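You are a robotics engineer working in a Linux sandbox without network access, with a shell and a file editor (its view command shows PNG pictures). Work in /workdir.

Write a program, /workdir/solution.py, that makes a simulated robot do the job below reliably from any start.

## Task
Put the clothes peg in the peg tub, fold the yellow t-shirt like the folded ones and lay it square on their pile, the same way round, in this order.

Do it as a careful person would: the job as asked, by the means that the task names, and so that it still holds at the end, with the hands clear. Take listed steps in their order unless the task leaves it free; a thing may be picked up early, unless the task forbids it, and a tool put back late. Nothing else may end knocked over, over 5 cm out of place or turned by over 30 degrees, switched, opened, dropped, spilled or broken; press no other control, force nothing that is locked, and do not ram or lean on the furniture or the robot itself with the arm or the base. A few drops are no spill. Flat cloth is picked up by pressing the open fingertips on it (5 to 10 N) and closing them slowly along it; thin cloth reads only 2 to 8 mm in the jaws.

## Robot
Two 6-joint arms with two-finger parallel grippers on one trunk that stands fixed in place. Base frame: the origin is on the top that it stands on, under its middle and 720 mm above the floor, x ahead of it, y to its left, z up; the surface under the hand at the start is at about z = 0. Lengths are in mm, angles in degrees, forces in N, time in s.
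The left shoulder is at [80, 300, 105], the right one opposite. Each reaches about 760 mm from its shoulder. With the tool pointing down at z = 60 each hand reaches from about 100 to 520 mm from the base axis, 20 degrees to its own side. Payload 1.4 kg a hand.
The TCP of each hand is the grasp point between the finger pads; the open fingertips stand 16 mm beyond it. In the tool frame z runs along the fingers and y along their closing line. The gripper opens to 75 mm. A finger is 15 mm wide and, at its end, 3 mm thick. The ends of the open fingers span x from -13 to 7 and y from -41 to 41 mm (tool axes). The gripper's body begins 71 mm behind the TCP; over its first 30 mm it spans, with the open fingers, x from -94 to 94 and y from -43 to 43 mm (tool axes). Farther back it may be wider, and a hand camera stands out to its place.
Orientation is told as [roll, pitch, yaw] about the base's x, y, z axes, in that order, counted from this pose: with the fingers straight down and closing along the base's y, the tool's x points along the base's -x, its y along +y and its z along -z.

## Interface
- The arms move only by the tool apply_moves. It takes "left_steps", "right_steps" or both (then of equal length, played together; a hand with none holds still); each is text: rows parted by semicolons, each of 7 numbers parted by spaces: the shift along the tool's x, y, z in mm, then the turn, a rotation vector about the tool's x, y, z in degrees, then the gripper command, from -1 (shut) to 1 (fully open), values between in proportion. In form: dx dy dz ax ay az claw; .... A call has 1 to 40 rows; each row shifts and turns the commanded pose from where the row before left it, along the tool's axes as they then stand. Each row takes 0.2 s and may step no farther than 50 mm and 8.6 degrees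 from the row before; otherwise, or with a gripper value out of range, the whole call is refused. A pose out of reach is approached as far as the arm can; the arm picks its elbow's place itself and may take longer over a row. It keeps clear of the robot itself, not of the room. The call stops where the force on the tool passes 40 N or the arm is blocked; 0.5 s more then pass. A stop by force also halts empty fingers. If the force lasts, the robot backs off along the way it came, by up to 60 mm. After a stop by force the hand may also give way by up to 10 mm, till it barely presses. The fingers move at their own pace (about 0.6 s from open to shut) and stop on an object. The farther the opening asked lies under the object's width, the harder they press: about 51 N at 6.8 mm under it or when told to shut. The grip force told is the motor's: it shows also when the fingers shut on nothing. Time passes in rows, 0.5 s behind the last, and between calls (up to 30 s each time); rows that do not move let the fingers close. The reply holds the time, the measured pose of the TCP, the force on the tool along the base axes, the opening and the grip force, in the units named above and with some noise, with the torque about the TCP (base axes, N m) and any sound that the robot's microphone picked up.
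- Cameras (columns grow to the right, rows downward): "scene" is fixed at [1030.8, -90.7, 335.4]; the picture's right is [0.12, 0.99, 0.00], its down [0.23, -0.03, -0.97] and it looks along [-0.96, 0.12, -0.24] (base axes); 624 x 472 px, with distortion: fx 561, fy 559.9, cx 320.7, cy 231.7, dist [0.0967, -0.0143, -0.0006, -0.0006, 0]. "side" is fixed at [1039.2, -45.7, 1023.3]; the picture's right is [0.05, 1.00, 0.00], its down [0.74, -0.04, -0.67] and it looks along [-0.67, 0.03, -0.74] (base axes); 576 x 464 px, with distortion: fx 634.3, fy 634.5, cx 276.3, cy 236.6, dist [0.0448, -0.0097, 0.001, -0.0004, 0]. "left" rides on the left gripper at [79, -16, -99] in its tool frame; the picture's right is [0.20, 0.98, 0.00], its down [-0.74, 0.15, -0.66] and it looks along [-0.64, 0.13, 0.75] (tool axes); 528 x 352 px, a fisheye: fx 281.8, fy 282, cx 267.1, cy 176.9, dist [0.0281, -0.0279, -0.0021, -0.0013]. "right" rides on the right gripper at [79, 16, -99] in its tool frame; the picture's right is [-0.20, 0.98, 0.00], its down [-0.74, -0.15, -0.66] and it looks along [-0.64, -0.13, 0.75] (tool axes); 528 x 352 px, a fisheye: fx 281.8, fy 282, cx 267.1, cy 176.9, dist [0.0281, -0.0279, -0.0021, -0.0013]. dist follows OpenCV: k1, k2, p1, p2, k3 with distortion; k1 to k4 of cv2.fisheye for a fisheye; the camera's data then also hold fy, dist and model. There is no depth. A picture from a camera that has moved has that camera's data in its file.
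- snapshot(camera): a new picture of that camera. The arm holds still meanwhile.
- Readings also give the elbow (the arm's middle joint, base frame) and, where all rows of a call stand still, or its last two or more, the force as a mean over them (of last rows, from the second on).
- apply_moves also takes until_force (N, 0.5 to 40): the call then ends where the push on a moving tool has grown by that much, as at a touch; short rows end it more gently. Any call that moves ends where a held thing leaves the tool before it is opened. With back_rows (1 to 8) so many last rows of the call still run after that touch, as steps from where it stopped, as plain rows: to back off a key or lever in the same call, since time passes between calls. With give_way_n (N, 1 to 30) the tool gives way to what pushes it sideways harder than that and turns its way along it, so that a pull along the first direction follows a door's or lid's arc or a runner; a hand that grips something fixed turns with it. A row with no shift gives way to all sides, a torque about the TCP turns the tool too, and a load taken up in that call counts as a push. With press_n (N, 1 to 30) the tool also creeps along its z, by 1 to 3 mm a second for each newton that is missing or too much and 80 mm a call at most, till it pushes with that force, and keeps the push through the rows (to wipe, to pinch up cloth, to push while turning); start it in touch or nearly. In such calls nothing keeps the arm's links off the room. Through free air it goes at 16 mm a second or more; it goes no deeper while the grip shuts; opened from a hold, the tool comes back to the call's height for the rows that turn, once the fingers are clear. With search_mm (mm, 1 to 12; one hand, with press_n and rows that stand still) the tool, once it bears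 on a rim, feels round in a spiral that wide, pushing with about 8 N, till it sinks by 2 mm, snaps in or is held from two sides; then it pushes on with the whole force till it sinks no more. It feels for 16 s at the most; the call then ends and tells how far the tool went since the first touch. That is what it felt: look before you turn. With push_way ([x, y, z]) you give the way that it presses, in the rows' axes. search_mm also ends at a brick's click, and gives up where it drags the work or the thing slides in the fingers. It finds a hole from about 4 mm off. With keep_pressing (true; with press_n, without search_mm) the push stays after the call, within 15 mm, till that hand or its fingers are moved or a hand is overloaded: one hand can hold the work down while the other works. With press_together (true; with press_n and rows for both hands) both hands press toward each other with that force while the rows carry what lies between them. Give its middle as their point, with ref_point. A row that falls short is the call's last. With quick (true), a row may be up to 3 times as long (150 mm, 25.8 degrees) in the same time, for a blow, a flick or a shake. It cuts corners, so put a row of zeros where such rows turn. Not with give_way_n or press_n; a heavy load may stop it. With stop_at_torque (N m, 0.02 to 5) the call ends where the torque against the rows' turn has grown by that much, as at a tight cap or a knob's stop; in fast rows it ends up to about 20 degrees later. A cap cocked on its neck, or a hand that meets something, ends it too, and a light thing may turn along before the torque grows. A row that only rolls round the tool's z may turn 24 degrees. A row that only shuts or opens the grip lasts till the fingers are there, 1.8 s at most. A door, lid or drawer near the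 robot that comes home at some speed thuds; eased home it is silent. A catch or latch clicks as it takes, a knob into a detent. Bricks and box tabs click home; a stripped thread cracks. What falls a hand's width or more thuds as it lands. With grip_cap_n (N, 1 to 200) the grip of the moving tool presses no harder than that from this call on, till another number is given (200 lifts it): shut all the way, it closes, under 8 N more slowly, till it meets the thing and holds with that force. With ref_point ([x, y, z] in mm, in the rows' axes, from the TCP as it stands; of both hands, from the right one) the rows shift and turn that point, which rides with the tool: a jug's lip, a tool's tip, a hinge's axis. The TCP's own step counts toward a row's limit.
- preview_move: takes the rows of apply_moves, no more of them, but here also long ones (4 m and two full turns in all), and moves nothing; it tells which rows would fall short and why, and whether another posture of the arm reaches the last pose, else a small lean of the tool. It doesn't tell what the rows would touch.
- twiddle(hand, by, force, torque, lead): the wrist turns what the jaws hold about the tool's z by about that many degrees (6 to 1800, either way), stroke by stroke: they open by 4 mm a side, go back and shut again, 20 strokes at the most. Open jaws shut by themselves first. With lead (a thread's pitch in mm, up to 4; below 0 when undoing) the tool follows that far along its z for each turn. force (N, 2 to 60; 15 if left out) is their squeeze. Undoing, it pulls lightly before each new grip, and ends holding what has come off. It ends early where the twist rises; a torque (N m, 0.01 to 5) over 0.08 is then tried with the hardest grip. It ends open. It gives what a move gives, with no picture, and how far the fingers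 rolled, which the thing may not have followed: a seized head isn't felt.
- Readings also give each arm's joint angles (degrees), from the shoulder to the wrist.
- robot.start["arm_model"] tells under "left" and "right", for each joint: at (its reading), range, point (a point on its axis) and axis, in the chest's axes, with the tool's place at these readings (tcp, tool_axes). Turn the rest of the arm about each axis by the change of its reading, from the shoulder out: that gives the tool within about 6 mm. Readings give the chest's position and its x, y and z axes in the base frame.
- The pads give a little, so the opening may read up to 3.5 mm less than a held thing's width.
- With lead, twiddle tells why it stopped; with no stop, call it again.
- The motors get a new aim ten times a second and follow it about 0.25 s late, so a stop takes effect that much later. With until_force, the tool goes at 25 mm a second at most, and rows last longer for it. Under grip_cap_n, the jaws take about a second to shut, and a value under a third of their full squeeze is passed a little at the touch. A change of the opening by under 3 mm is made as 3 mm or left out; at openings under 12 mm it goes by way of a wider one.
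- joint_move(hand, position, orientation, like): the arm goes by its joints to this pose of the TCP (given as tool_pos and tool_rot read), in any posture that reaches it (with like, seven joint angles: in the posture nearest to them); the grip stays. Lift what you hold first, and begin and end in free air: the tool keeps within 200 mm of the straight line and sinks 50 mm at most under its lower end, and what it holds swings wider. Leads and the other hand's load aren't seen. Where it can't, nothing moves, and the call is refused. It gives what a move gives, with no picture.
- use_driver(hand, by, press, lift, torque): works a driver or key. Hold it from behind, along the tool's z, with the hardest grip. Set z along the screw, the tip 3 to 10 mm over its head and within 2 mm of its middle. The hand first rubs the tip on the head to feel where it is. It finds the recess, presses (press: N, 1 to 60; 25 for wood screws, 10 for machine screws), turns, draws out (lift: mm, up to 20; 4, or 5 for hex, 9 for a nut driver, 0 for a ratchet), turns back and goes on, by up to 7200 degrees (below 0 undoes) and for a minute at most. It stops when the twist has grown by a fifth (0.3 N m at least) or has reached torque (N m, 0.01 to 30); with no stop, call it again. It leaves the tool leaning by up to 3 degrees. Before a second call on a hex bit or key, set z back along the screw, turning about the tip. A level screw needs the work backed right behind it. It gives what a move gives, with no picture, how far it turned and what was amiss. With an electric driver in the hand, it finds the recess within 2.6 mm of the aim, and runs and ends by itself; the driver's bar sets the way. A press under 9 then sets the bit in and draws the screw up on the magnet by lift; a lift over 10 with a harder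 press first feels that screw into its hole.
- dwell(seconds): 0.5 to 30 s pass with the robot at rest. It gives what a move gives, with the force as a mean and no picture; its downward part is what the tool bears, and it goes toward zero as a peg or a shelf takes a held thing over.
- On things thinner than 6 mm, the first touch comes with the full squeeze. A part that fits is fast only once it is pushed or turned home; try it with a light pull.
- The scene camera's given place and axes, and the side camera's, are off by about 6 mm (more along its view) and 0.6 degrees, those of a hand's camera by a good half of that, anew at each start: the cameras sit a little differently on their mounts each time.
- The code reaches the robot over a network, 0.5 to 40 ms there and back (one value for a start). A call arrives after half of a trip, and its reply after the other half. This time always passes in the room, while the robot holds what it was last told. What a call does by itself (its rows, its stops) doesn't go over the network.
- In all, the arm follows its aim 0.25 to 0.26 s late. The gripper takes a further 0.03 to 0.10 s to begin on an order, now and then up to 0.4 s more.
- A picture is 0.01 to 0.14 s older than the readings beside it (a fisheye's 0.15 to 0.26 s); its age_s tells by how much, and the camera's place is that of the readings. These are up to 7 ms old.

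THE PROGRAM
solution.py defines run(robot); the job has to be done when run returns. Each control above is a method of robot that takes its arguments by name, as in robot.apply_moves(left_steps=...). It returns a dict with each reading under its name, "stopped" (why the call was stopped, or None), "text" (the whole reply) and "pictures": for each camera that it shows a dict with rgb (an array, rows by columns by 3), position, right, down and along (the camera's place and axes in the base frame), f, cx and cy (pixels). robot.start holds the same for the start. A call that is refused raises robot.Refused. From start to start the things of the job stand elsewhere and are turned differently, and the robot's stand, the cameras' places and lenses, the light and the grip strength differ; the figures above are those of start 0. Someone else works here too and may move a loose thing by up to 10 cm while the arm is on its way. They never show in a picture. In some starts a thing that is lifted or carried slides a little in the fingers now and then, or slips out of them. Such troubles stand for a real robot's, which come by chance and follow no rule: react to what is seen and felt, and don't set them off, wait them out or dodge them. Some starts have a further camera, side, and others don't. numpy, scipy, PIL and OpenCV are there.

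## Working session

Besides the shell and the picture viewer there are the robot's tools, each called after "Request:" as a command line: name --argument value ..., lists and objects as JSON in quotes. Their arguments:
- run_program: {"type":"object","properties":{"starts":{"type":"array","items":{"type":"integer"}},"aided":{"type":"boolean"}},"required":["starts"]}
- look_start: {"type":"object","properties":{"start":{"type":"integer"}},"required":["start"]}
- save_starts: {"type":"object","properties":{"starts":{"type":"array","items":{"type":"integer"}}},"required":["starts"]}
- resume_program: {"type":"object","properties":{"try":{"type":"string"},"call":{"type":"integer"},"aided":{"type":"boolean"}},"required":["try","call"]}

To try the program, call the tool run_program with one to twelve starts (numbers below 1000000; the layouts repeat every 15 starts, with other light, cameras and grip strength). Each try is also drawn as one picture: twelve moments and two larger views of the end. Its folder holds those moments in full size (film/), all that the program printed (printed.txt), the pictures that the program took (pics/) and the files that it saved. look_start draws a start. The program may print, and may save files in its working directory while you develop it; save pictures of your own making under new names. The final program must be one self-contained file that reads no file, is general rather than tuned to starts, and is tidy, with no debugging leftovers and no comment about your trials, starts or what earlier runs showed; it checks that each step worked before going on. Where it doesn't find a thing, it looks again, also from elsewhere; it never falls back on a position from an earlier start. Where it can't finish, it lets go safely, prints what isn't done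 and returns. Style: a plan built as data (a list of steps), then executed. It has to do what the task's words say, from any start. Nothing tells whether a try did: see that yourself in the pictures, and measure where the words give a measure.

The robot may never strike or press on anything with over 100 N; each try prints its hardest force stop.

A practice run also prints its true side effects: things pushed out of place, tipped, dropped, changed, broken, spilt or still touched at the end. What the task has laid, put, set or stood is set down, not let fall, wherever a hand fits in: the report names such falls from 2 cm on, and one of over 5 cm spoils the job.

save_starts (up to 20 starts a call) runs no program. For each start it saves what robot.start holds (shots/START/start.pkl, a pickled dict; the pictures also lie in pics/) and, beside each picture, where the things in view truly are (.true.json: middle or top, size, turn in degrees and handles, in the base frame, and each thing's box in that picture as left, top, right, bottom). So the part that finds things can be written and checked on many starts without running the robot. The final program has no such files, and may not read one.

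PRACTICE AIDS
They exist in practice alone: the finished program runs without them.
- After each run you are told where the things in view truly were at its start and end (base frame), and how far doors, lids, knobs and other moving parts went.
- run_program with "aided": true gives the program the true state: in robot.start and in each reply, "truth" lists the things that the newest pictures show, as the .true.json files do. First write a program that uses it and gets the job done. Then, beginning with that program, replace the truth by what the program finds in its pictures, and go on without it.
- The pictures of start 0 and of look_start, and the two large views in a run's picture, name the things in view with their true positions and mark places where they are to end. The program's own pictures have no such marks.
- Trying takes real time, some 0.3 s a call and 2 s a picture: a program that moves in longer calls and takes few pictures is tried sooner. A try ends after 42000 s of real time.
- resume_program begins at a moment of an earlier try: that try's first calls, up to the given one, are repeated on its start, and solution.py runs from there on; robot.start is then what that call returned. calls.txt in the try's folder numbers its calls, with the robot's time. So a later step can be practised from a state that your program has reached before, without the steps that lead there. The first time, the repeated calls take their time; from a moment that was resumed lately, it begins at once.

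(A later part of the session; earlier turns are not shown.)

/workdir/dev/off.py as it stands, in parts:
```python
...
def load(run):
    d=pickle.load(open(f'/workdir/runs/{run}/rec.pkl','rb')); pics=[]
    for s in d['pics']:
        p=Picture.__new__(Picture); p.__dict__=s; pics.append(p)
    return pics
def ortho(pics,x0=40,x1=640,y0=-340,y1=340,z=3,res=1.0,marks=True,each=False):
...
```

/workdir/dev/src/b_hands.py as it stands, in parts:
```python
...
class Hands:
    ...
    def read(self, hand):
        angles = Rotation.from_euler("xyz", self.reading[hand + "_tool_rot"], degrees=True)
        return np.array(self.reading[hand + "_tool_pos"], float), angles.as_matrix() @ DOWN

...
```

```bash
cd /workdir; cat dev/e11.py dev/e12.py dev/e13.py
```

```text
LOOK=[-15,-12,93,74,31,78]
PARK=[-45,-20,70,70,90,0]
CALIB=[[-4,13,39,36,34,-103],[20,28,30,80,94,-107],[17,10,79,83,99,-88],[60,-29,120,72,146,-109],[52,-36,84,59,124,110],[-77,0,59,84,67,95],[-4,30,65,81,49,96],LOOK]
FAST=dict(quick=True,speed=500)
class XJob:
    def __init__(s,robot): s.hands=Hands(robot)
def survey(job):
    hands=job.hands
    hands.move({h:[Way(hands.tip(h)+[0,0,130],hands.heading(h))] for h in HANDS})
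    pics=[]
    for q in CALIB:
        hands.move({h:[Way(joints=q)] for h in HANDS},rest=2,**FAST)
        pics+=[hands.picture(h) for h in HANDS]
    say(calibrate(hands.arms,pics)); job.pics=pics[::-1][:4]; top_png('start',job.pics)
def near(hands,h,xy,hd,period=180,pref=0):
    a=hands.arms[h].azimuth(xy)+pref
    return a+wrap(hd-a,period)
def peg(job):
    hands=job.hands; h='right'; P=THINGS['clothes peg']; T=THINGS['peg tub']
    p=np.array(P['centre'])[:2]; hd=near(hands,h,p,P['yaw'])
    hands.move({h:[Way((*p,140),hd,0,55)]},**FAST); hands.move({h:[Way((*p,40),hd)]})
    hands.move({h:[Way((*p,4),hd)]},fine=True,speed=120)
    hands.move({h:[Way(opening=0)]},grip_cap_n=15,touching=True)
    t=np.array(T['centre'])[:2]; hd2=near(hands,h,t,T['yaw'],90)
    hands.move({h:[Way((*p,90),hd),Way((*t,90),hd2)]})
    hands.move({h:[Way((*t,10),hd2)]},fine=True,speed=120)
    hands.move({h:[Way(opening=45),Way((*t,90),hd2)]})
    ypark=-305 if THINGS['yellow t-shirt']['centre'][1]>100 else -530
    if t[1]>ypark+20:
        d=56*unit(hd2+90); g=t+d; goal=np.array([np.clip(t[0],270,380),ypark])+d
        hands.move({h:[Way((*g,90),hd2,0,30)]}); hands.move({h:[Way((*g,28),hd2)]},fine=True)
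        hands.move({h:[Way(opening=0)]},grip_cap_n=25,touching=True)
        hands.move({h:[Way((*g,38),hd2),Way((*goal,38),hd2),Way((*goal,27),hd2)]},speed=150,touching=True)
        hands.move({h:[Way(opening=30),Way((*goal,120),hd2)]},grip_cap_n=200)
    else: hands.move({h:[Way((*t,120),hd2)]},grip_cap_n=200)
    hands.move({h:[Way(joints=LOOK,opening=75)]},**FAST)
def pinch(job,grabs,opening=30,force=8,z=0,idle={}):
    hands=job.hands
    W=lambda f:{h:f(h,np.array(xy[:2]),hd) for h,(xy,hd) in grabs.items()}
    hands.move(W(lambda h,xy,hd:[Way((*xy,z+110),hd,0,opening),Way((*xy,z+35),hd)]),**FAST)
    k=lambda h,xy:np.interp(hands.arms[h].radius(xy),[180,420,540],[1.1,.55,.33])
    hands.move(W(lambda h,xy,hd:[Way((*xy,z+12),hd)]),fine=True)
    hands.move(W(lambda h,xy,hd:[Way((*xy,z+2),hd,press=force,rows=2),Way(),Way(opening=0)]),fine=True,touching=True)
    say('pinched',{h:hands.opening(h) for h in grabs})
def depth_map(pics):
    y,u=yellow_from_above(pics); return ndimage.distance_transform_edt(y)*CELL
def spot(depth,tip,hd,opening=30,margin=6):
    c=np.array(tip[:2])+np.stack(np.meshgrid(np.arange(-70,71,2),np.arange(-70,71,2)),-1).reshape(-1,2)
    ok=np.min([sample(depth,c+a*unit(hd)+b*unit(hd+90)) for a in(-6,6) for b in(-opening/2-2,opening/2+2)],0)>=margin
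    c=c[ok]; return c[np.argmin(np.linalg.norm(c-tip[:2],axis=1))]
def look(job,name,hs=HANDS):
    hands=job.hands; hands.move({h:[Way(joints=LOOK,opening=75)] for h in hs},rest=2,**FAST)
    job.pics=[hands.picture(h) for h in hs]; top_png(name,job.pics); snap(hands,'side')
def first(job):
    hands=job.hands; d=depth_map(job.pics); tip=corner(3); h='left'
    hd=near(hands,h,tip,bearing(np.array(THINGS['yellow t-shirt']['centre'])-tip)); xy=spot(d,tip,hd); say('spot',I(xy),I(tip),hd)
    hands.move({'right':[Way(joints=PARK)]},**FAST)
    pinch(job,{h:(xy,hd)})
    hands.move({h:[Way((*xy,120),hd)]})
def hang(job):
    hands=job.hands; h='left'
    hands.move({h:[Way((330,0,350),None,40),Way((330,-110,570),None,90)]},speed=400,quick=True); snap(hands,'side','scene')
def band(job):
    hands=job.hands; h='left'
    hands.move({h:[Way((330,-60,470),None,70),Way((340,120,300),None,30),Way((350,330,130),None,0)]},speed=300,quick=True); snap(hands,'side','scene')
    look(job,'band',['right'])
def second(job):
    hands=job.hands; d=depth_map(job.pics); tip=corner(1); h='right'
    hd=near(hands,h,tip,bearing(hands.tip('left')-tip)); xy=spot(d,tip,hd); say('spot',I(xy),I(tip),hd)
    pinch(job,{h:(xy,hd)})
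    job.span=490
def diagonal(job):
    hands=job.hands; y=40; s=job.span/2-12
    hands.move({'left':[Way((340,y+s,200),None,0),Way((300,y+s,400),None,60)],'right':[Way((340,y-s,200),hands.heading('right'),0),Way((300,y-s,400),None,60)]},speed=300,quick=True); snap(hands,'side','scene')
def release(job,hs=HANDS,up=90,opening=45):
    hands=job.hands
    hands.move({h:[Way(opening=opening),Way(hands.tip(h)+[0,0,up],hands.heading(h))] for h in hs},speed=400,quick=True)
def lay12(job):
    hands=job.hands; s=178; y=20
    W=lambda x,z,t:{'left':Way((x,y+s,z),-30,t),'right':Way((x,y-s,z),30,t)}
    ws=[W(510,420,60),W(500,340,50),W(330,130,10),W(170,15,0)]
    hands.move({h:[w[h] for w in ws] for h in HANDS},speed=300,quick=True); snap(hands,'side')
    release(job); look(job,'laid')

def both(job,keys,speed=300,**k):
    assert job.hands.move({h:[w[i] for w in keys] for i,h in enumerate(HANDS)},speed=speed,quick=True,**k)
def pair(x,z,t,s,y=20,hd=None): return (Way((x,y+s,z),hd if hd is None else -hd,t),Way((x,y-s,z),hd,t))
def diag12(job):
    hands=job.hands
    pinch(job,{'left':((182,172),-85),'right':((522,90),25)})
    both(job,[(Way((200,200,100),-70,0),Way((500,50,100),25,0)),(Way((280,290,300),None,30),Way((420,-170,300),None,30)),pair(300,450,70,280)]); snap(hands,'side','scene')
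def lay_away(job):
    both(job,[pair(220,450,70,280),pair(260,330,40,280),pair(400,130,10,280),pair(510,15,0,280)]); snap(job.hands,'side')
    release(job); look(job,'laid')

def lay_toward(job):
    both(job,[pair(520,450,70,272),pair(510,360,50,272),pair(370,150,10,272),pair(220,15,0,272,y=0)]); snap(job.hands,'side')
    release(job); look(job,'laid')
def lay_away(job):
    hands=job.hands; s=255; y=40
    both(job,[pair(250,450,66,s,y)],rest=4,speed=150); snap(hands,'scene')
    both(job,[pair(255,400,58,s,y),pair(310,340,45,s,y),pair(420,240,30,s,y),pair(520,150,20,s,y),pair(530,130,20,s-25,y)],speed=200); snap(hands,'side')
    both(job,[(Way((510,y+s-40,40),None,0),Way((500,y-s+25,130),None,20))],speed=200)
    release(job,['left']); look(job,'laid',['left'])
def tauten(job,x,z,t,y,s):
    hands=job.hands
    for _ in range(6):
        both(job,[pair(x,z,t,s,y)],touching=True,speed=150)
        got=norm(hands.tip('left')-hands.tip('right'))/2; say('half span',s,got)
        if s-got>9: break
        s+=12
    job.s=got-2; return got
def side12(job):
    hands=job.hands
    pinch(job,{'left':((340,62),-55)})
    both(job,[(Way((330,150,150),-45,0),Way((440,-180,180),None,15)),(Way((380,210,330),None,40),Way((400,-160,330),None,40)),pair(420,520,90,190,30)],speed=250)
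    tauten(job,420,520,90,30,200); snap(hands,'side','scene')
def lay_flap(job):
    hands=job.hands; s=197; y=20
    both(job,[pair(555,470,80,s,y)],rest=4,speed=150)
    both(job,[pair(555,390,60,s,y),pair(495,335,50,s,y),pair(380,220,25,s,y),pair(280,120,5,s,y),pair(215,60,0,s,y)],speed=180); snap(hands,'side')
    both(job,[(Way((245,y+s-3,45),-10),Way((245,y-s+3,62),10)),(Way((270,y+s-5,14),-10),Way((290,y-s+5,14),10))],speed=120); snap(hands,'side')
    release(job); look(job,'laid')

def tpair(x,z,t,s,y,d,dx=0): return (Way((x+dx,y+s,z+d),None,t+(5 if z>300 else 0)),Way((x,y-s,z),None,t))
def tip12(job):
    hands=job.hands
    pinch(job,{'left':((309,-26),-42)})
    both(job,[(Way((300,60,180),-45,0),Way((440,-180,150),None,15)),(Way((380,140,400),None,50),Way((400,-160,310),None,40)),tpair(420,420,65,152,0,102)],speed=250,rest=3)
    snap(hands,'side','scene')
def lay_tip(job):
    hands=job.hands; s=150; y=-20; d=102
    both(job,[tpair(555,420,65,s,y,d)],rest=4,speed=150)
    both(job,[tpair(555,390,60,s,y,d),tpair(495,335,50,s,y,d),tpair(380,220,25,s,y,d),tpair(280,120,5,s,y,d),tpair(215,60,0,s,y,d)],speed=180); snap(hands,'side')
    both(job,[(Way((310,y+s,125),None),Way((255,y-s+3,50),None)),(Way((365,y+s-2,20),None),Way((280,y-s+5,14),None))],speed=120); snap(hands,'side')
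    release(job); look(job,'laid')
def pinch2(job,grabs,opening=30,force=8,z=0,n=2,**opt):
    hands=job.hands
    W=lambda f:{h:f(h,np.array(xy[:2]),hd) for h,(xy,hd) in grabs.items()}
    hands.move(W(lambda h,xy,hd:[Way((*xy,z+110),hd,0,opening),Way((*xy,z+35),hd)]),rest=1,**FAST)
    hands.move(W(lambda h,xy,hd:[Way((*xy,z+12),hd)]),fine=True)
    hands.move(W(lambda h,xy,hd:[Way((*xy,z+3),hd,press=force-1,rows=2),Way((*xy,z+1),hd,press=force,opening=0)]),fine=True,touching=True,**opt)
    for i in range(n): hands.move(W(lambda h,xy,hd:[Way((*xy,z+1+(i+1)%2),hd,press=force)]),fine=True,touching=True)
def sleeves(job):
    hands=job.hands; h='left'
    pinch2(job,{h:((515,75),-50)})
    hands.move({h:[Way((490,75,50),-60),Way((440,75,75),-70),Way((390,75,55),-70),Way((360,75,18),-70)]},speed=150); release(job,[h])
    pinch2(job,{h:((218,150),-90)},z=5)
    hands.move({h:[Way((235,145,50),-90),Way((300,130,25),-90)]},speed=150); release(job,[h]); look(job,'strip')
def half(job):
    hands=job.hands
    pinch2(job,{'left':((420,-135),-10),'right':((250,-150),0)},opening=40,z=3)
    P=lambda y,z,t:(Way((420,y+15,z),-10),Way((250,y,z),25*t,t*25))
    both(job,[P(-120,60,0),P(-10,140,.7),P(80,110,1.3),P(165,30,1.6)],speed=150); snap(hands,'side')
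    release(job); look(job,'half')
def tilt_lay(job):
    hands=job.hands; x=255; yl=245; yr=-225
    P=lambda d,zl,zr,e=0:(Way((x+d,yl-e,zl),None,np.interp(zl,[60,270],[0,40])),Way((x+d,yr,zr),None,np.interp(zr,[60,450],[0,64])))
    both(job,[P(0,280,455)],rest=4,speed=150); snap(hands,'scene')
    both(job,[P(10,245,420),P(70,180,355),P(160,90,265),P(230,25,195,10)],speed=200); snap(hands,'side')
    both(job,[(Way(opening=45),Way((520,yr+20,130),None,20)),(Way((x+230,yl,120),None,10),Way((525,yr+30,100),None,20))],speed=200)
    release(job,['right']); look(job,'laid')
def spair(x,z,s,y=0,out=None):
    o=np.interp(z,[40,220,400,480],[.1,28,62,80]) if out is None else out
    return (Way((x,y+s,z),-90,out=o),Way((x,y-s,z),90,out=o))
def shoulders(job):
    hands=job.hands
    pinch2(job,{'left':((452,148),-132),'right':((256,-8),75)},n=0,z=1)
    both(job,[(Way((440,165,110),-120,out=10),Way((280,-30,110),80,out=5)),spair(400,300,135,30),spair(480,480,135)],speed=300)
    s=140
    for _ in range(5):
        both(job,[spair(480,480,s)],touching=True,speed=150)
        got=norm(hands.tip('left')-hands.tip('right'))/2; say('half span',s,got)
        if s-got>7: break
        s+=10
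    job.s=got-2; snap(hands,'side','scene')
def lay_x(job):
    hands=job.hands; s=job.s
    both(job,[spair(555,470,s)],rest=4,speed=150)
    both(job,[spair(555,420,s),spair(490,340,s),spair(350,205,s),spair(200,65,s),spair(135,16,s)],speed=200); snap(hands,'side')
    release(job,opening=30); look(job,'laid')
def bpair(x,z,s,hd,y=0):
    o=np.interp(z,[40,220,400,480],[.1,28,62,80])
    return (Way((x,y+s,z),-hd,out=o),Way((x,y-s,z),hd,out=o))
def lay_b(job):
    hands=job.hands; s=job.s; y=22
    both(job,[bpair(555,480,s,115,y)],rest=4,speed=150); snap(hands,'side')
    both(job,[bpair(555,440,s,115,y),bpair(490,370,s,125,y),bpair(350,235,s,135,y),bpair(200,95,s,135,y)],speed=200); snap(hands,'side')
    both(job,[bpair(130,35,s,130,y),bpair(100,16,s,125,y)],speed=200)
    release(job,opening=30); look(job,'laid')
def mask(job):
    y,u=yellow_from_above(job.pics); lab,n=ndimage.label(y); k=lab[tuple(np.int32(to_cells((250,0))))]
    return lab==k
def half_x(job):
    hands=job.hands; m=mask(job); P=GRID[m]
    xn=np.percentile(P[:,0],.3); row=P[abs(P[:,0]-490)<10]; yl,yr=row[:,1].max(),row[:,1].min(); say('neck',xn,'edges',yl,yr,'far',P[:,0].max())
    xg=505; g=xn+485-xg; xf=xn+18+g; job.xn=xn; job.y0=(yl+yr)/2
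    pinch2(job,{'left':((xg,yl-10),-15),'right':((xg,yr+10),15)},n=0)
    L=(xg-xf)/2
    W=lambda x,z,t,hd:(Way((x,yl-16,z),-hd,t),Way((x,yr+16,z),hd,t))
    both(job,[W(xg-35,70,5,15),W(xg-L*.7,L*.75,25,15),W(xg-L*1.2,L*.72,30,15),W(xf+45,70,25,10),W(xf,22,20,10)],speed=200); snap(hands,'side')
    release(job,opening=30); look(job,'half')
def sleeves2(job):
    hands=job.hands
    pinch2(job,{'left':((512,140),-125),'right':((243,-66),88)},n=0,z=1)
    both(job,[(Way((480,185,110),-110,out=15),Way((270,-90,110),88,out=5)),spair(400,300,170,20),spair(480,470,175)],speed=300)
    s=185
    for _ in range(5):
        both(job,[spair(480,470,s)],touching=True,speed=150)
        got=norm(hands.tip('left')-hands.tip('right'))/2; say('half span',s,got)
        if s-got>7: break
        s+=10
    job.s=got-2; snap(hands,'side')
def lay_c(job):
    hands=job.hands; s=job.s; y=0
    both(job,[bpair(555,460,s,90,y)],rest=4,speed=150)
    both(job,[bpair(555,420,s,90,y),bpair(490,350,s,90,y),bpair(350,215,s,90,y),bpair(220,100,s,95,y)],speed=200); snap(hands,'side')
    both(job,[bpair(160,60,s,110,y),bpair(160,14,s,110,y)],speed=200); snap(hands,'side')
def fold_sleeves(job):
    hands=job.hands; s=job.s; x=160; u=110; R=s-u
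    W=lambda sg,d,z,hd=110,o=.1:Way((x,sg*d,z),-sg*hd,out=o)
    both(job,[(W(1,s-20,R*.6),W(-1,s-20,R*.6)),(W(1,u+20,R,o=20),W(-1,u+20,R,o=20)),(W(1,u-R*.6,R*.7,o=30),W(-1,u+30,R,o=10)),(W(1,u-R+4,22,o=30),W(-1,u+30,R,o=10))],speed=150); snap(hands,'side')
    both(job,[(Way(opening=30),Way()),(W(1,u-R+40,100,o=30),Way()),(W(1,150,170,90,o=20),Way())],speed=250)
    both(job,[(Way(),W(-1,u-R*.6,R*.7,o=30)),(Way(),W(-1,u-R+4,26,o=30))],speed=150)
    release(job,['right'],opening=30); look(job,'sleeves')
def let_go(job):
    release(job,opening=35); look(job,'flat')
def lean(tip,hd,bear,deg):
    w=Way(tip,hd); w.lean=(bear,deg); return w
def hems(job):
    hands=job.hands; m=mask(job); P=GRID[m]
    row=P[abs(P[:,0]-490)<10]; yl,yr=row[:,1].max(),row[:,1].min(); mid=P[abs(P[:,0]-330)<10][:,1]; y0=(mid.max()+mid.min())/2; job.y0=y0; say('edges',yl,yr,y0)
    xg=500; yc=(yl+yr)/2; s=(yl-yr)/2-10
    pinch2(job,{'left':((xg,yc+s),-12),'right':((xg,yc-s),12)},n=0)
    W=lambda u,z,d:(lean((xg,yc+u,z),-10,-90,d),lean((xg,yc-u,z),10,90,d))
    both(job,[W(s-18,38,8),W(112,56,20),W(75,42,28),W(56,16,30)],speed=120); snap(hands,'side')
    both(job,[(Way(opening=22),)*2,W(75,60,28),W(130,130,10)],speed=250)
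    look(job,'hems')
def sleeves3(job):
    hands=job.hands; m=mask(job); d=ndimage.distance_transform_edt(m)*CELL; y0=job.y0; G={}
    for h,sg in zip(HANDS,(1,-1)):
        P=GRID[(d>=17)&(GRID[...,0]<300)]; G[h]=P[np.argmax(sg*P[:,1]+.25*P[:,0])]
    say(G,y0)
    pinch2(job,{'left':(G['left'],25),'right':(G['right'],-25)},n=0)
    f=122
    def W(h,a,z=None,d=0):
        sg=1 if h=='left' else -1; R=sg*(G[h][1]-y0)-f
        return lean((G[h][0],y0+sg*(f+R*a),R*.9*np.sqrt(1-a*a)**1.3 if z is None else z),sg*np.interp(a,[0,1],[0,25]),-90*sg,d)
    l,r=HANDS
    both(job,[(W(l,.7),W(r,.7)),(W(l,0,d=15),W(r,0,d=15)),(W(l,-.6,d=28),W(r,0,d=15)),(W(l,-1,20,30),W(r,0,d=15))],speed=140); snap(hands,'side')
    both(job,[(Way(opening=25),Way()),(W(l,-.7,90,30),Way()),(W(l,.6,170,10),W(r,-.6,d=28)),(Way(),W(r,-1,24,30)),(Way(),Way(opening=25)),(Way(),W(r,-.7,90,30))],speed=200)
    look(job,'strip')
def sleeve_r(job):
    hands=job.hands; h='right'; g=np.array([200,-208]); f=-108; R=f-g[1]
    pinch2(job,{h:(g,-25)},n=0)
    W=lambda a,z=None,d=0:lean((g[0],f-R*a,R*.9*np.sqrt(1-a*a)**1.3 if z is None else z),-np.interp(a,[0,1],[0,25]),90,d)
    hands.move({h:[W(.7),W(0,d=15),W(-.6,d=28),W(-1,24,30),Way(opening=25),W(-.7,90,30)]},speed=160,quick=True)
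    look(job,'strip')
def half2(job):
    hands=job.hands; m=mask(job); P=GRID[m]
    xn=np.percentile(P[:,0],.3); row=P[abs(P[:,0]-510)<10]; yl,yr=row[:,1].max(),row[:,1].min(); say('neck',xn,'edges',yl,yr,'far',P[:,0].max())
    top=P[abs(P[:,0]-xn-70)<10]; yt=(top[:,1].max()+top[:,1].min())/2; yc=(yl+yr)/2; s=(yl-yr)/2-12
    xg=515; xf=2*(xn+238)-xg-12
    pinch2(job,{'left':((xg,yc+s),-10),'right':((xg,yc-s),10)},n=0,opening=40,z=1)
    L=(xg-xf)/2
    def W(x,z,t):
        y=np.interp(x,[xf,xg],[yt,yc]); return (Way((x,y+s-4,z),-5,t),Way((x,y-s+4,z),5,t))
    both(job,[W(xg-35,70,5),W(xg-L*.7,L*.75,25),W(xg-L*1.2,L*.72,35),W(xf+45,75,35),W(xf,30,30)],speed=200); snap(hands,'side')
    release(job,opening=30); look(job,'half')
def scoop(job,edge,inward,hd,deg=50,opening=50,depth=30,h='left'):
    """lower finger slides under the edge"""
    hands=job.hands; d=at_height(unit(inward),0); e=at_height(edge,0); a=np.radians(deg)
    up=d*np.cos(a)+np.array([0,0,np.sin(a)])
    def W(s,z,op,**k):
        w=lean(e+d*s+[0,0,z]+up*(op/2+2),hd,inward,deg); w.opening=op
        for n,v in k.items(): setattr(w,n,v)
        return w
    hands.move({h:[W(-25,110,opening),W(-25,30,opening)]},rest=1,**FAST)
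    hands.move({h:[W(-22,10,opening)]},fine=True)
    hands.move({h:[W(-18,0,opening,press=3,rows=2),W(depth,0,opening,press=3)]},fine=True,touching=True,speed=100); snap(hands,'side','scene',h)
    hands.move({h:[W(depth,1,12,rows=4),Way(opening=0)]},fine=True,touching=True)
def t2grab(job):
    scoop(job,(162,108),-90,0)
def t2carry(job):
    hands=job.hands; h='left'; c=np.array([208,552.]); yaw=111; b=unit(yaw)
    hands.move({h:[lean((170,50,90),0,-90,40),lean((200,0,200),0,-90,30),lean((300,30,280),0,-60,35),Way((370,250,320),0,50)]},speed=200); snap(hands,'side','scene')
    P=lambda s,z,d:lean((*(c+b*s),62+z),yaw-90,yaw,d)
    hands.move({h:[P(60,250,60),P(95,225,60)]},speed=200,rest=2); snap(hands,'side','scene')
    hands.move({h:[P(80,180,55),P(0,110,50),P(-60,45,45),P(-82,14,45)]},speed=130); snap(hands,'side','scene')
    hands.move({h:[Way(opening=25),P(-125,25,45),P(-150,120,30)]},speed=150)
    hands.move({h:[Way((260,480,260),60,40)]},rest=2); job.pics=[hands.picture(h)]; snap(hands,'side','scene')
def TW(tip,hd,tilt=0,ln=0,roll=0,**k):
    w=Way(tip,hd,**k); w.tool=turn_z(hd)@turn([0,-1,0],tilt)@turn([1,0,0],ln)@DOWN@turn_z(roll); return w
def half3(job):
    hands=job.hands; yl,yr=122,-92; yc=(yl+yr)/2; s=(yl-yr)/2-14; xg=512
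    pinch2(job,{'left':((xg,yc+s),-5),'right':((xg,yc-s),5)},n=0,opening=40,z=1)
    def W(x,z,ln,roll,t=0,y=5,s=s-4): return (TW((x,y+s,z),0,t,-ln,roll),TW((x,y-s,z),0,t,ln,-roll))
    job.W=None
    both(job,[W(515,70,25,15,15,y=10),W(510,150,45,45,25),W(500,205,50,70,30)],speed=150,rest=2); snap(hands,'side','scene')
    xn=corner(4)[0]-20; say('neck top',xn); y=corner(4)[1]; xf=xn+245; R=241-28
    A=lambda a,k=1:(xf+R*np.cos(np.radians(a)),R*np.sin(np.radians(a))*k+18)
    both(job,[W(*A(95,.85),50,100,20,y),W(*A(130,.8),50,130,5,y),W(*A(160,.7),50,155,0,y),W(*A(180),50,165,0,y)],speed=150); snap(hands,'side')
    both(job,[(Way(opening=20),)*2,W(xf-R,50,50,165,0,y,s+40),W(xf-R+30,150,30,120,0,y,s+80)],speed=200)
    look(job,'half')
def t4(job):
    hands=job.hands; h='left'; n=corner(4); g=np.array([n[0]+14,n[1]]); tau=20
    hands.move({'right':[Way(joints=PARK)]},**FAST)
    W=lambda z,ln=10,**k:TW((*g,z),-90,tau,ln,**k)
    hands.move({h:[W(120,opening=50),W(50)]},rest=2,**FAST); hands.move({h:[W(30)]},fine=True)
    hands.move({h:[W(8,press=7,rows=2),W(4,press=8,opening=0)]},fine=True,touching=True)
    hands.move({h:[TW((g[0]+25,g[1],90),-90,tau,30),TW((g[0]+110,g[1],210),-90,tau,25),TW((g[0]+190,g[1]+30,300),-80,tau+15,10)]},speed=180); snap(hands,'side','scene')
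    c=np.array([208,552.]); yaw=111; a=unit(yaw-90)
    P=lambda s,z,d,t=tau:TW((*(c+a*s),62+z),yaw,t,-d)
    hands.move({h:[TW((440,300,320),10,45),P(125,255,25,35)]},speed=200,rest=4); snap(hands,'side')
    hands.move({h:[P(125,215,25,30),P(50,150,30),P(-40,70,35),P(-90,22,40)]},speed=130); snap(hands,'side')
    hands.move({h:[Way(opening=22),P(-120,40,40),P(-130,120,20)]},speed=150)
    hands.move({h:[Way((170,440,250),50,10)]},rest=2); job.pics=[hands.picture(h)]
    hands.move({h:[Way(joints=LOOK)]},**FAST); snap(hands,'side')
def bent_tilt(arm,tip,hd,ln,tilt=0,bend=42):
    for t in np.r_[tilt:60:2.]:
        R=TW(tip,hd,t,ln).tool; q,m=arm.inverse(tip-R@TIP,R)
        if m>MARGIN and q[2]+arm.crook>bend: return t
    return tilt
def nip(job,grabs,opening=40,depth=26,ln=12,force=8,tilt=0):
    """grabs: hand -> (edge point, heading, side): the cloth lies toward heading+90*side"""
    hands=job.hands; T={h:bent_tilt(hands.arms[h],at_height(e,50),hd,ln*sd,tilt) for h,(e,hd,sd) in grabs.items()}
    def W(z,op=opening,**k):
        out={}
        for h,(e,hd,sd) in grabs.items():
            xy=np.array(e)+unit(hd+90*sd)*(depth-op/2-2)
            out[h]=TW((*xy,z+(op/2+2)*np.sin(np.radians(ln))+7*np.sin(np.radians(T[h]))),hd,T[h],ln*sd,opening=op,**k)
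        return out
    go=lambda L,**k:hands.move({h:[w[h] for w in L] for h in grabs},**k)
    go([W(120),W(75)],**FAST); go([W(38)]); go([W(15)],fine=True)
    go([W(2,press=force-1,rows=2),W(1,12,press=force,rows=3),W(0,4,press=force)],fine=True,touching=True)
    return T
def half3(job):
    hands=job.hands; yl,yr=122,-88; yc=(yl+yr)/2; s=(yl-yr)/2-20; xg=510
    nip(job,{'left':((xg,yl),0,-1),'right':((xg,yr),0,1)})
    def W(x,z,ln,roll,t=0,y=5,s=s): return (TW((x,y+s,z),0,t,-ln,roll),TW((x,y-s,z),0,t,ln,-roll))
    both(job,[W(505,70,25,15,20,y=10),W(495,150,45,45,25),W(470,205,50,75,30)],speed=150,rest=2); snap(hands,'scene')
    xn=corner(4)[0]-20; say('neck top',xn); y=corner(4)[1]; xf=xn+245; R=241-28
    A=lambda a,k=1:(xf+R*np.cos(np.radians(a)),R*np.sin(np.radians(a))*k+18)
    both(job,[W(*A(105,.85),50,105,20,y),W(*A(130,.8),50,130,5,y)],speed=150); snap(hands,'side')
    both(job,[W(*A(160,.7),50,155,0,y),W(*A(180),50,165,0,y)],speed=150); snap(hands,'side')
    both(job,[(Way(opening=20),)*2,W(xf-R,50,50,165,0,y,s+40),W(xf-R+30,150,30,120,0,y,s+80)],speed=200)
    look(job,'half')
def t4(job):
    hands=job.hands; h='left'; n=corner(4); g=np.array([n[0]+30,n[1]]); tau=20
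    hands.move({'right':[Way(joints=PARK)]},**FAST)
    nip(job,{h:((n[0]-3,n[1]),-90,1)},opening=55,depth=42,tilt=tau)
    hands.move({h:[TW((g[0]+25,g[1],90),-90,tau,30),TW((g[0]+110,g[1],210),-90,tau,25),TW((g[0]+190,g[1]+30,300),-80,tau+15,10)]},speed=180); snap(hands,'side','scene')
    c=np.array([208,552.]); yaw=111; a=unit(yaw-90)
    P=lambda s,z,d,t=tau:TW((*(c+a*s),62+z),yaw,t,-d)
    hands.move({h:[TW((440,300,320),10,45),P(125,245,25,35)]},speed=200,rest=4); snap(hands,'side')
    hands.move({h:[P(125,205,25,30),P(50,140,30),P(-30,65,35),P(-75,22,40)]},speed=130); snap(hands,'side')
    hands.move({h:[Way(opening=22),P(-110,45,40),P(-125,120,20)]},speed=150)
    hands.move({h:[Way((170,440,250),50,10)]},rest=2); job.pics=[hands.picture(h)]
    hands.move({h:[Way(joints=LOOK)]},**FAST); snap(hands,'side')
def half3(job):
    hands=job.hands; yl,yr=122,-88; yc=(yl+yr)/2; s=(yl-yr)/2-7; xg=512
    nip(job,{'left':((xg,yl),0,-1),'right':((xg,yr),0,1)})
    def W(x,z,ln,roll,t=0,y=5,s=s): return (TW((x,y+s,z),0,t,-ln,roll),TW((x,y-s,z),0,t,ln,-roll))
    both(job,[W(535,35,25,5,25,y=10),W(570,60,35,20,30,y=0)],speed=150,rest=1); snap(hands,'side')
    xn=corner(4)[0]-20; say('neck top',xn); y=corner(4)[1]; xf=xn+245; R=241-30
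    A=lambda a,k=1:(xf+R*np.cos(np.radians(a)),R*np.sin(np.radians(a))*k+18)
    both(job,[W(*A(50,.8),42,50,25,y/2),W(*A(95,.85),42,95,15,y),W(*A(130,.8),40,122,5,y)],speed=150); snap(hands,'side','scene')
    both(job,[W(*A(160,.7),38,143,0,y),W(*A(180),36,152,0,y)],speed=150); snap(hands,'side')
    both(job,[(Way(opening=20),)*2,W(xf-R,60,30,145,0,y,s+30),W(xf-R+40,150,15,110,10,y,s+60)],speed=200)
    look(job,'half')
def page(job):
    hands=job.hands; h='left'
    hands.move({'right':[Way(joints=PARK)]},**FAST)
    T=nip(job,{h:((262,-143),0,1)},opening=45,depth=32,ln=0)[h]
    c=np.array([208,552.]); yaw=111; b=unit(yaw)
    hands.move({h:[TW((262,-90,100),0,T,-15),TW((275,20,185),0,20,-25),TW((295,150,185),0,25,-20),TW((305,280,130),5,10,-10)]},speed=300,quick=True); snap(hands,'side','scene')
    P=lambda s,z,d=0:TW((*(c+b*s-8*unit(21)),62+z),yaw-90,0,d)
    hands.move({h:[P(-170,70),P(-90,60),P(-30,28)]},speed=180); snap(hands,'side')
    hands.move({h:[P(20,20),P(92,18,-15)]},speed=150); snap(hands,'side')
    hands.move({h:[Way(opening=30),P(125,40,-10),P(130,110,0)]},speed=150)
    hands.move({h:[Way(joints=[-55,-5,75,88,90,0],opening=75)]},rest=2,**FAST); job.pics=[hands.picture(h)]
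    hands.move({h:[Way(joints=LOOK)]},**FAST); snap(hands,'side')
```

```bash
cd /workdir; ls runs; ls shots shots/0 shots/0/pics; cat shots/0/pics/*side.true.json | head -120
```

```text
002_start14
003_start15
004_start15
005_start15
006_start15
007_start11
007_start15
007_start8
008_start15
009_start12
009_start15
009_start18
010_start18
011_start12
011_start15
011_start18
012_start14
013_start12
013_start15
014_start12
014_start15
014_start22
015_start12
015_start15
016_start12
017_start12
018_start12
019_start12
020_start12
021_start12
022_start12
023_start12
024_start12
025_start12
026_start12
027_start12
028_start12
029_start12
030_start12
031_start12
032_start12
033_start12
034_start12
035_start30
035_start31
035_start32
035_start33
035_start34
035_start35
035_start36
035_start37
035_start38
035_start39
035_start40
035_start44
shots:
0
1
10
11
12
13
14
15
16
17
18
19
2
3
4
5
6
7
8
9

shots/0:
pics
start.pkl

shots/0/pics:
000_left.json
000_left.png
000_left.true.json
000_right.json
000_right.png
000_right.true.json
000_scene.json
000_scene.png
000_scene.true.json
000_side.json
000_side.png
000_side.true.json
{"time_s": 0.0, "things": [{"name": "clothes peg", "centre": [438.0, -93.0, 9.0], "size": [82.0, 27.0, 17.0], "yaw": 17.0, "tilt": 0, "foot_top_z": [0.0, 17.0], "box": [220, 345, 244, 389]}, {"name": "tub", "top": [285.0, -222.0, 4.0], "size": [101.0, 101.0], "yaw": 76.0}, {"name": "yellow t-shirt", "centre": [300.0, 235.0, 26.0], "corners": [[192.0, 183.0, 3.0], [336.0, 90.0, 8.0], [418.0, 287.0, 5.0], [273.0, 366.0, 30.0]], "top_z": 80.0, "own_corners": [[351.0, 266.0, 6.0], [332.0, 216.0, 2.0], [285.0, 267.0, 1.0], [324.0, 91.0, 7.0]], "lies_open": 0.21, "neck": [266.0, 191.0, 2.0], "box": [327, 252, 460, 351]}, {"name": "peg tub", "centre": [285.0, -222.0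, 25.0], "size": [115.0, 115.0, 50.0], "yaw": 76.0, "tilt": 0, "foot_top_z": [0.0, 50.0], "box": [134, 264, 200, 329]}, {"name": "price sign", "centre": [363.0, -535.0, 48.0], "size": [50.0, 3.0, 62.0], "yaw": 90.0, "tilt": 0, "foot_top_z": [17.0, 79.0], "box": [-27, 321, 6, 340]}, {"name": "coin plate", "centre": [415.0, -535.0, 38.0], "size": [65.0, 17.0, 42.0], "yaw": 90.0, "tilt": 1, "foot_top_z": [17.0, 59.0], "box": [-27, 349, 5, 365]}, {"name": "parts block", "centre": [383.0, -535.0, 24.0], "size": [80.0, 190.0, 27.0], "yaw": 90.0, "tilt": 0, "foot_top_z": [10.0, 37.0], "box": [-28, 305, 26, 400]}, {"name": "centre rod", "centre": [310.0, -535.0, 70.0], "size": [16.0, 14.0, 105.0], "yaw": 90.0, "tilt": 0, "foot_top_z": [17.0, 122.0], "box": [-19, 282, 3, 315]}, {"name": "chute plate", "centre": [475.0, -535.0, 35.0], "size": [65.0, 26.0, 38.0], "yaw": 90.0, "tilt": 3, "foot_top_z": [16.0, 55.0], "box": [-28, 378, -3, 398]}, {"name": "dosing wheel", "centre": [213.0, -535.0, 21.0], "size": [72.0, 72.0, 22.0], "yaw": 90.0, "tilt": 0, "foot_top_z": [10.0, 32.0], "box": [-6, 263, 33, 294]}, {"name": "folded yellow t-shirt", "centre": [216.0, 572.0, 31.0], "size": [215.0, 244.0, 21.0], "yaw": 102.0, "tilt": 0, "foot_top_z": [19.0, 43.0], "box": [515, 254, 579, 307]}, {"name": "folded yellow t-shirt", "centre": [222.0, 584.0, 52.0], "size": [215.0, 244.0, 21.0], "yaw": 101.0, "tilt": 0, "foot_top_z": [41.0, 62.0], "box": [521, 206, 579, 300]}, {"name": "folded yellow t-shirt", "centre": [220.0, 579.0, 10.0], "size": [215.0, 244.0, 21.0], "yaw": 99.0, "tilt": 0, "foot_top_z": [-2.0, 22.0], "box": [511, 260, 579, 314]}, {"name": "coin box", "centre": [392.0, -661.0, 51.0], "size": [65.0, 33.0, 81.0], "yaw": 105.0, "tilt": 0, "foot_top_z": [10.0, 91.0]}, {"name": "domed lid",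 "centre": [248.0, -665.0, 24.0], "size": [88.0, 88.0, 27.0], "yaw": 90.0, "tilt": 0, "foot_top_z": [10.0, 37.0]}]}
```

```bash
cd /workdir; ls runs/034_start12 runs/034_start12/pics runs/034_start12/film; python3 - <<'E'
import cv2,numpy as np,glob
ims=[]
for s in [0,1,7,10,14,13]:
    f=glob.glob(f'/workdir/shots/{s}/pics/*side.png') or glob.glob(f'/workdir/shots/{s+15}/pics/*side.png') or glob.glob(f'/workdir/shots/{s}/pics/*scene.png')
    i=cv2.imread(f[0]); i=cv2.resize(i,(600,470)); cv2.putText(i,str(s),(10,30),0,1,(0,0,255),2); ims.append(i)
cv2.imwrite('view/a.png',np.vstack([np.hstack(ims[:3]),np.hstack(ims[3:])]))
E
```

```text
runs/034_start12:
calls.txt
film
film.png
log.txt
pics
printed.txt
rec.pkl
solution.py
state_164_page.pkl

runs/034_start12/film:
00_162s.png
01_162s.png
02_172s.png
03_172s.png
04_172s.png
05_182s.png
06_182s.png
07_188s.png
08_188s.png
09_188s.png
10_197s.png
11_197s.png

runs/034_start12/pics:
182_side.json
182_side.png
190_side.json
190_side.png
191_scene.json
191_scene.png
193_side.json
193_side.png
195_side.json
195_side.png
198_left.json
198_left.png
200_side.json
200_side.png
```

View /workdir/view/a.png

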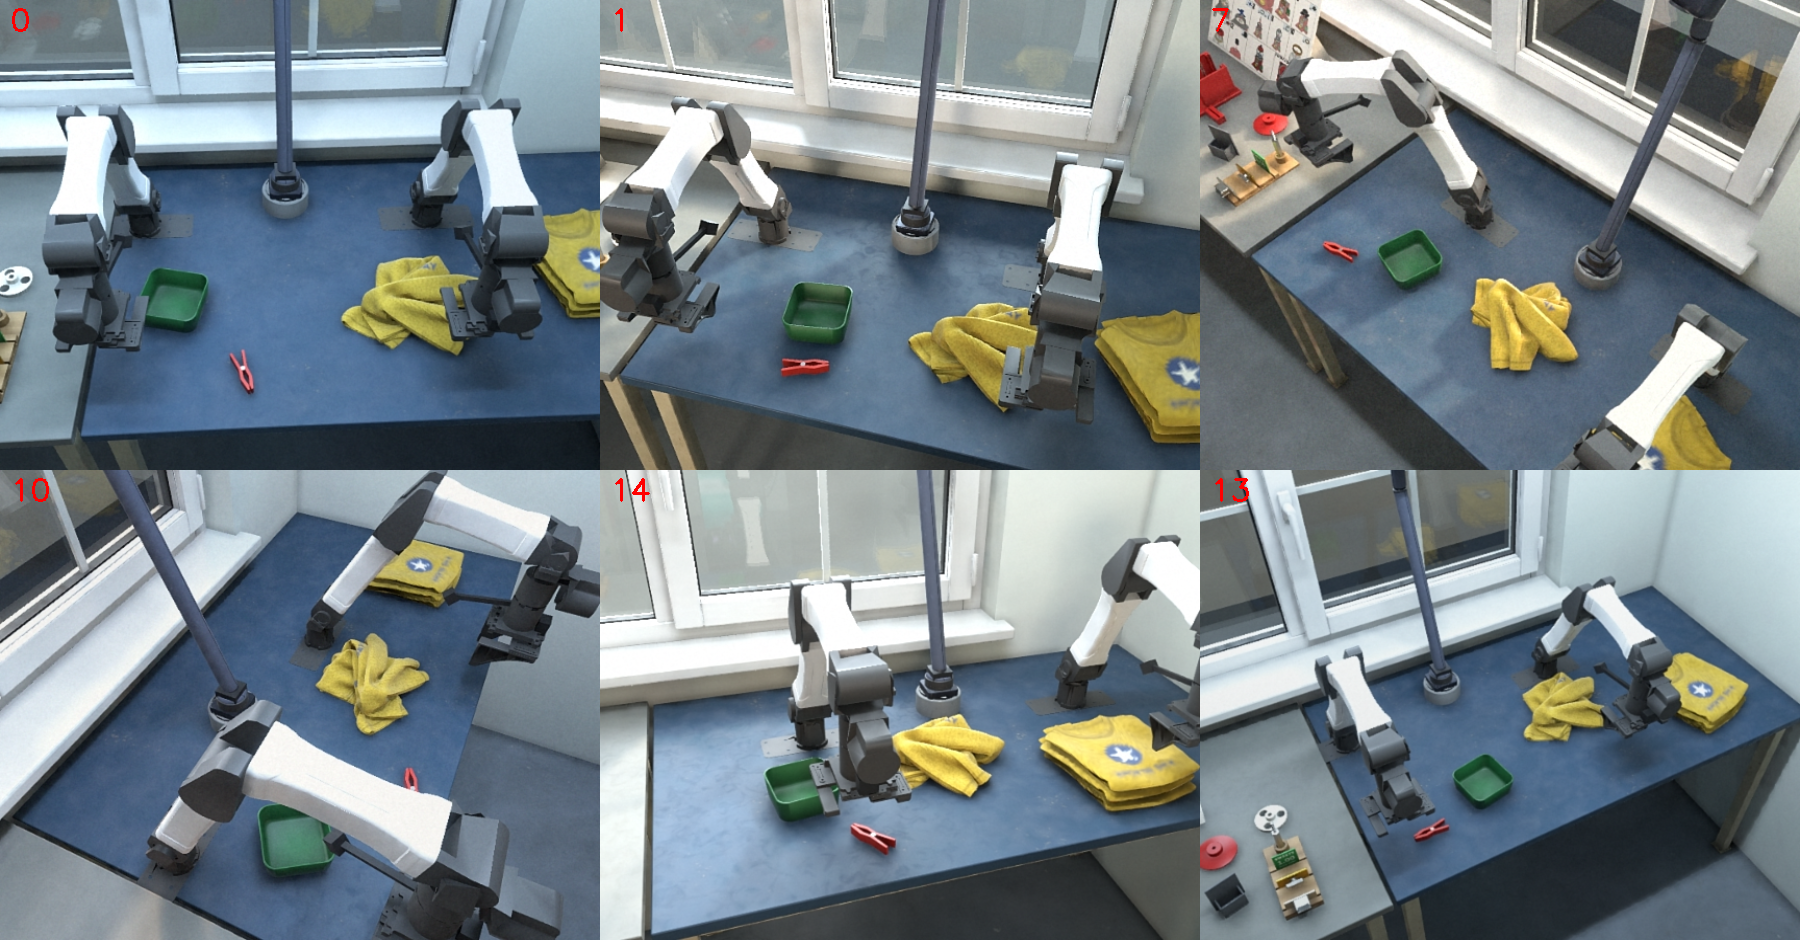

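```bash
cd /workdir; for r in 015 017 024 027; do ls runs/${r}_start12/pics | grep png | tr '\n' ' '; echo; done; python3 - <<'E'
exec(open('/workdir/dev/off.py').read())
ims=[]
def add(f,crop=False):
    i=cv2.imread(f); ims.append(cv2.resize(i,(int(i.shape[1]*400/i.shape[0]),400)))
for r in ['015','017','024']:
    fs=[f for f in sorted(glob.glob(f'runs/{r}_start12/pics/*s*e.png')) if '/000_' not in f]
    for f in fs[-4:]: add(f)
rows=[np.hstack(ims[i:i+4]) for i in range(0,len(ims),4)]; W=max(r.shape[1] for r in rows)
im=np.vstack([np.pad(r,((0,0),(0,W-r.shape[1]),(0,0))) for r in rows]); cv2.imwrite('view/a.png',im[:,:2000])
E
```

```text
000_left.png 000_right.png 000_scene.png 000_side.png 003_left.png 004_right.png 007_left.png 008_right.png 010_left.png 011_right.png 013_left.png 014_right.png 017_left.png 018_right.png 020_left.png 021_right.png 023_left.png 024_right.png 027_left.png 028_right.png 055_side.png 056_scene.png 058_side.png 059_scene.png 061_right.png 062_side.png 070_side.png 071_scene.png 
082_side.png 089_side.png 090_scene.png 092_side.png 096_left.png 097_right.png 098_side.png 
088_scene.png 090_scene.png 092_side.png 098_left.png 099_right.png 100_side.png 
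104_side.png 115_side.png 118_side.png 121_side.png 123_side.png 129_left.png 130_right.png 131_side.png 
```

View /workdir/view/a.png

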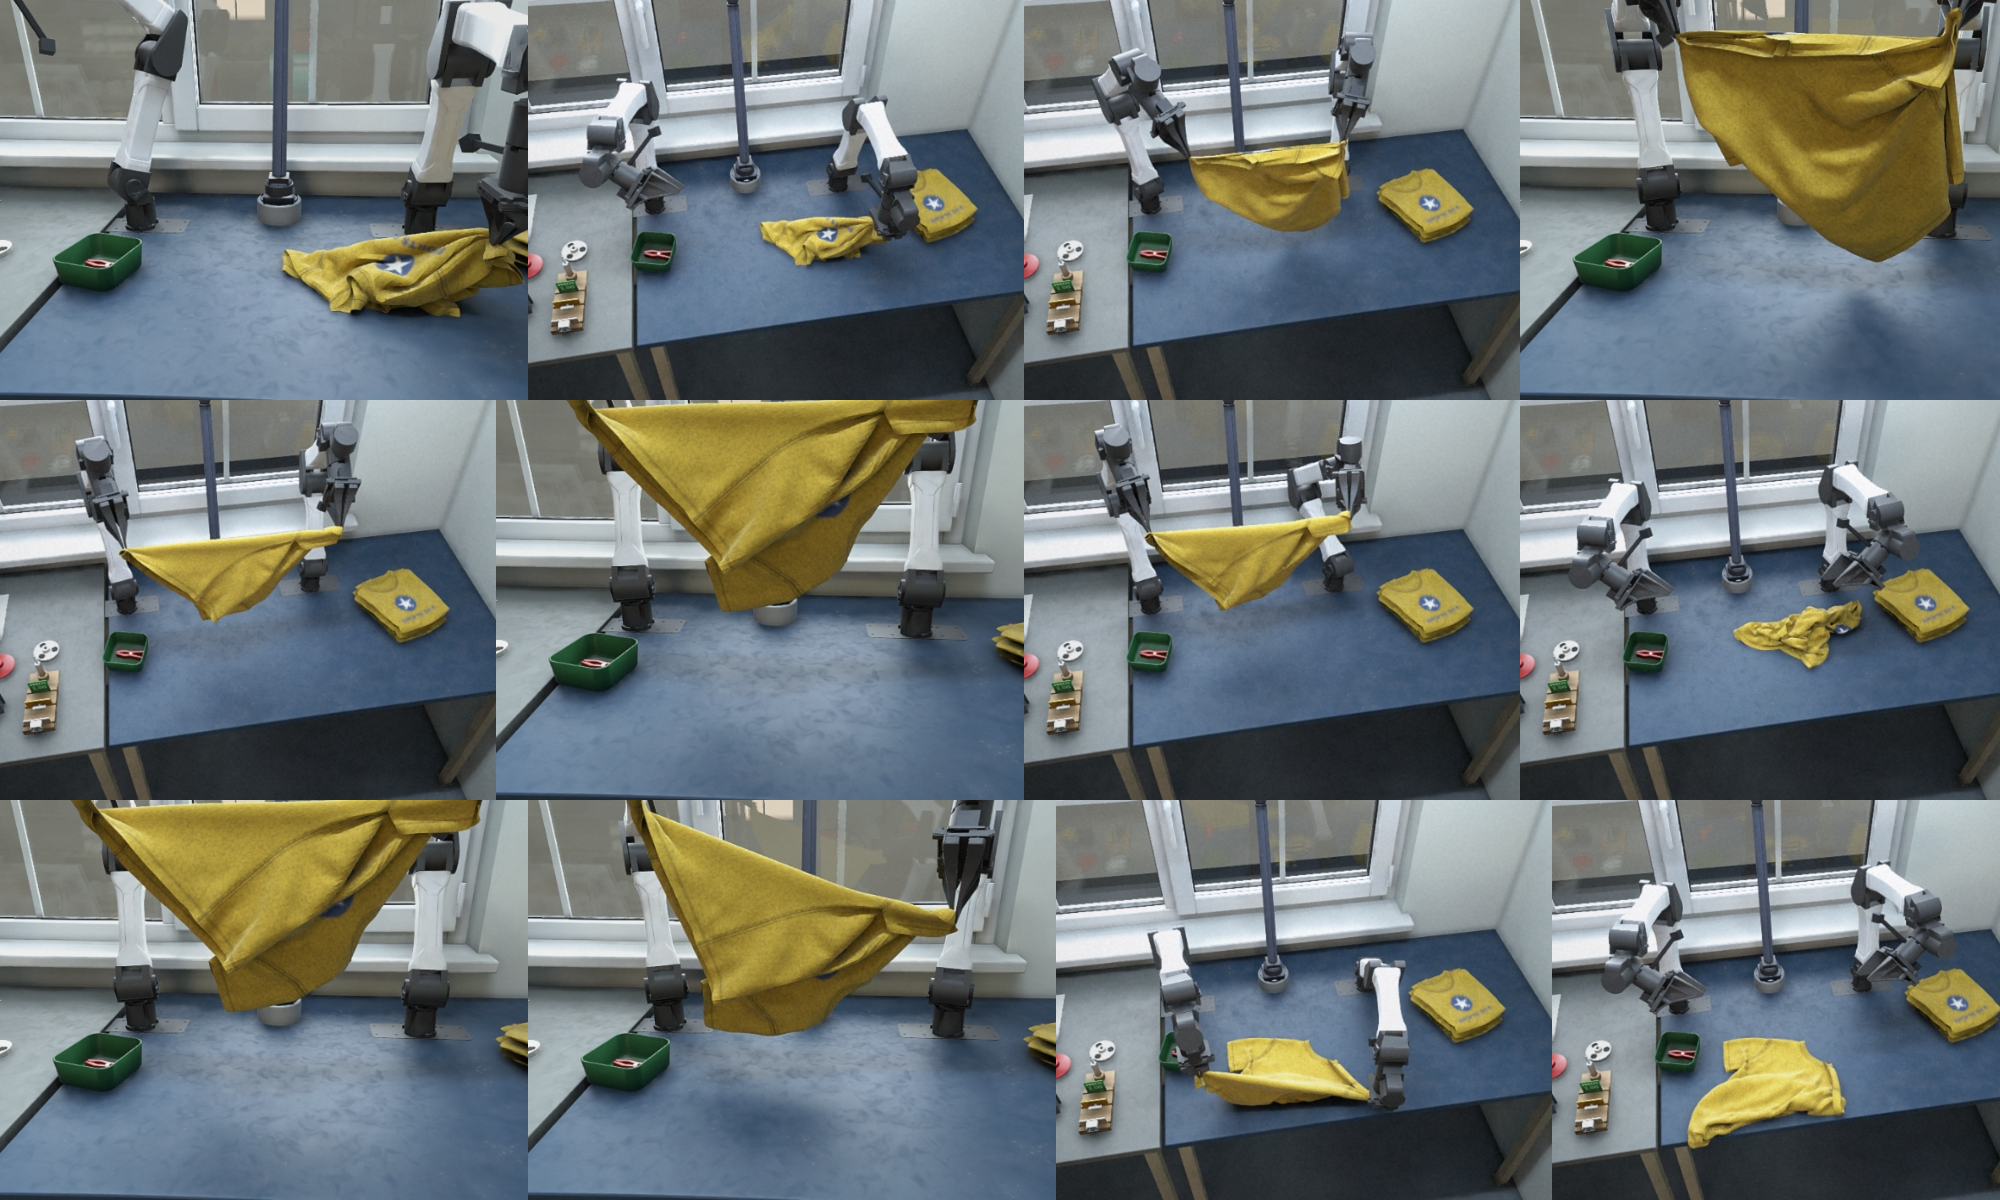

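```bash
cd /workdir; python3 - <<'E'
exec(open('/workdir/dev/off.py').read())
ims=[]
for r in ['024','028','029','033']:
    p=load(r+'_start12'); groups=[]
    for q in p:
        if groups and q.call==groups[-1][-1].call+1: groups[-1].append(q)
        else: groups.append([q])
    for g in groups: ims.append(ortho(g,20,620,-340,340,res=1.4))
for f in ['190_side','193_side','195_side','198_left']:
    i=cv2.imread(f'runs/034_start12/pics/{f}.png'); H=ims[0].shape[0]
    if 'side' in f: i=i[130:400,230:560]
    ims.append(cv2.resize(i,(int(i.shape[1]*H/i.shape[0]),H)))
rows=[[]]
for i in ims:
    if sum(j.shape[1] for j in rows[-1])+i.shape[1]>2000: rows.append([])
    rows[-1].append(i)
rows=[np.hstack(r) for r in rows]; W=max(r.shape[1] for r in rows)
im=np.vstack([np.pad(r,((0,0),(0,W-r.shape[1]),(0,0))) for r in rows]); cv2.imwrite('view/a.png',im[:,:2000])
E
```

```text
(no output)
```

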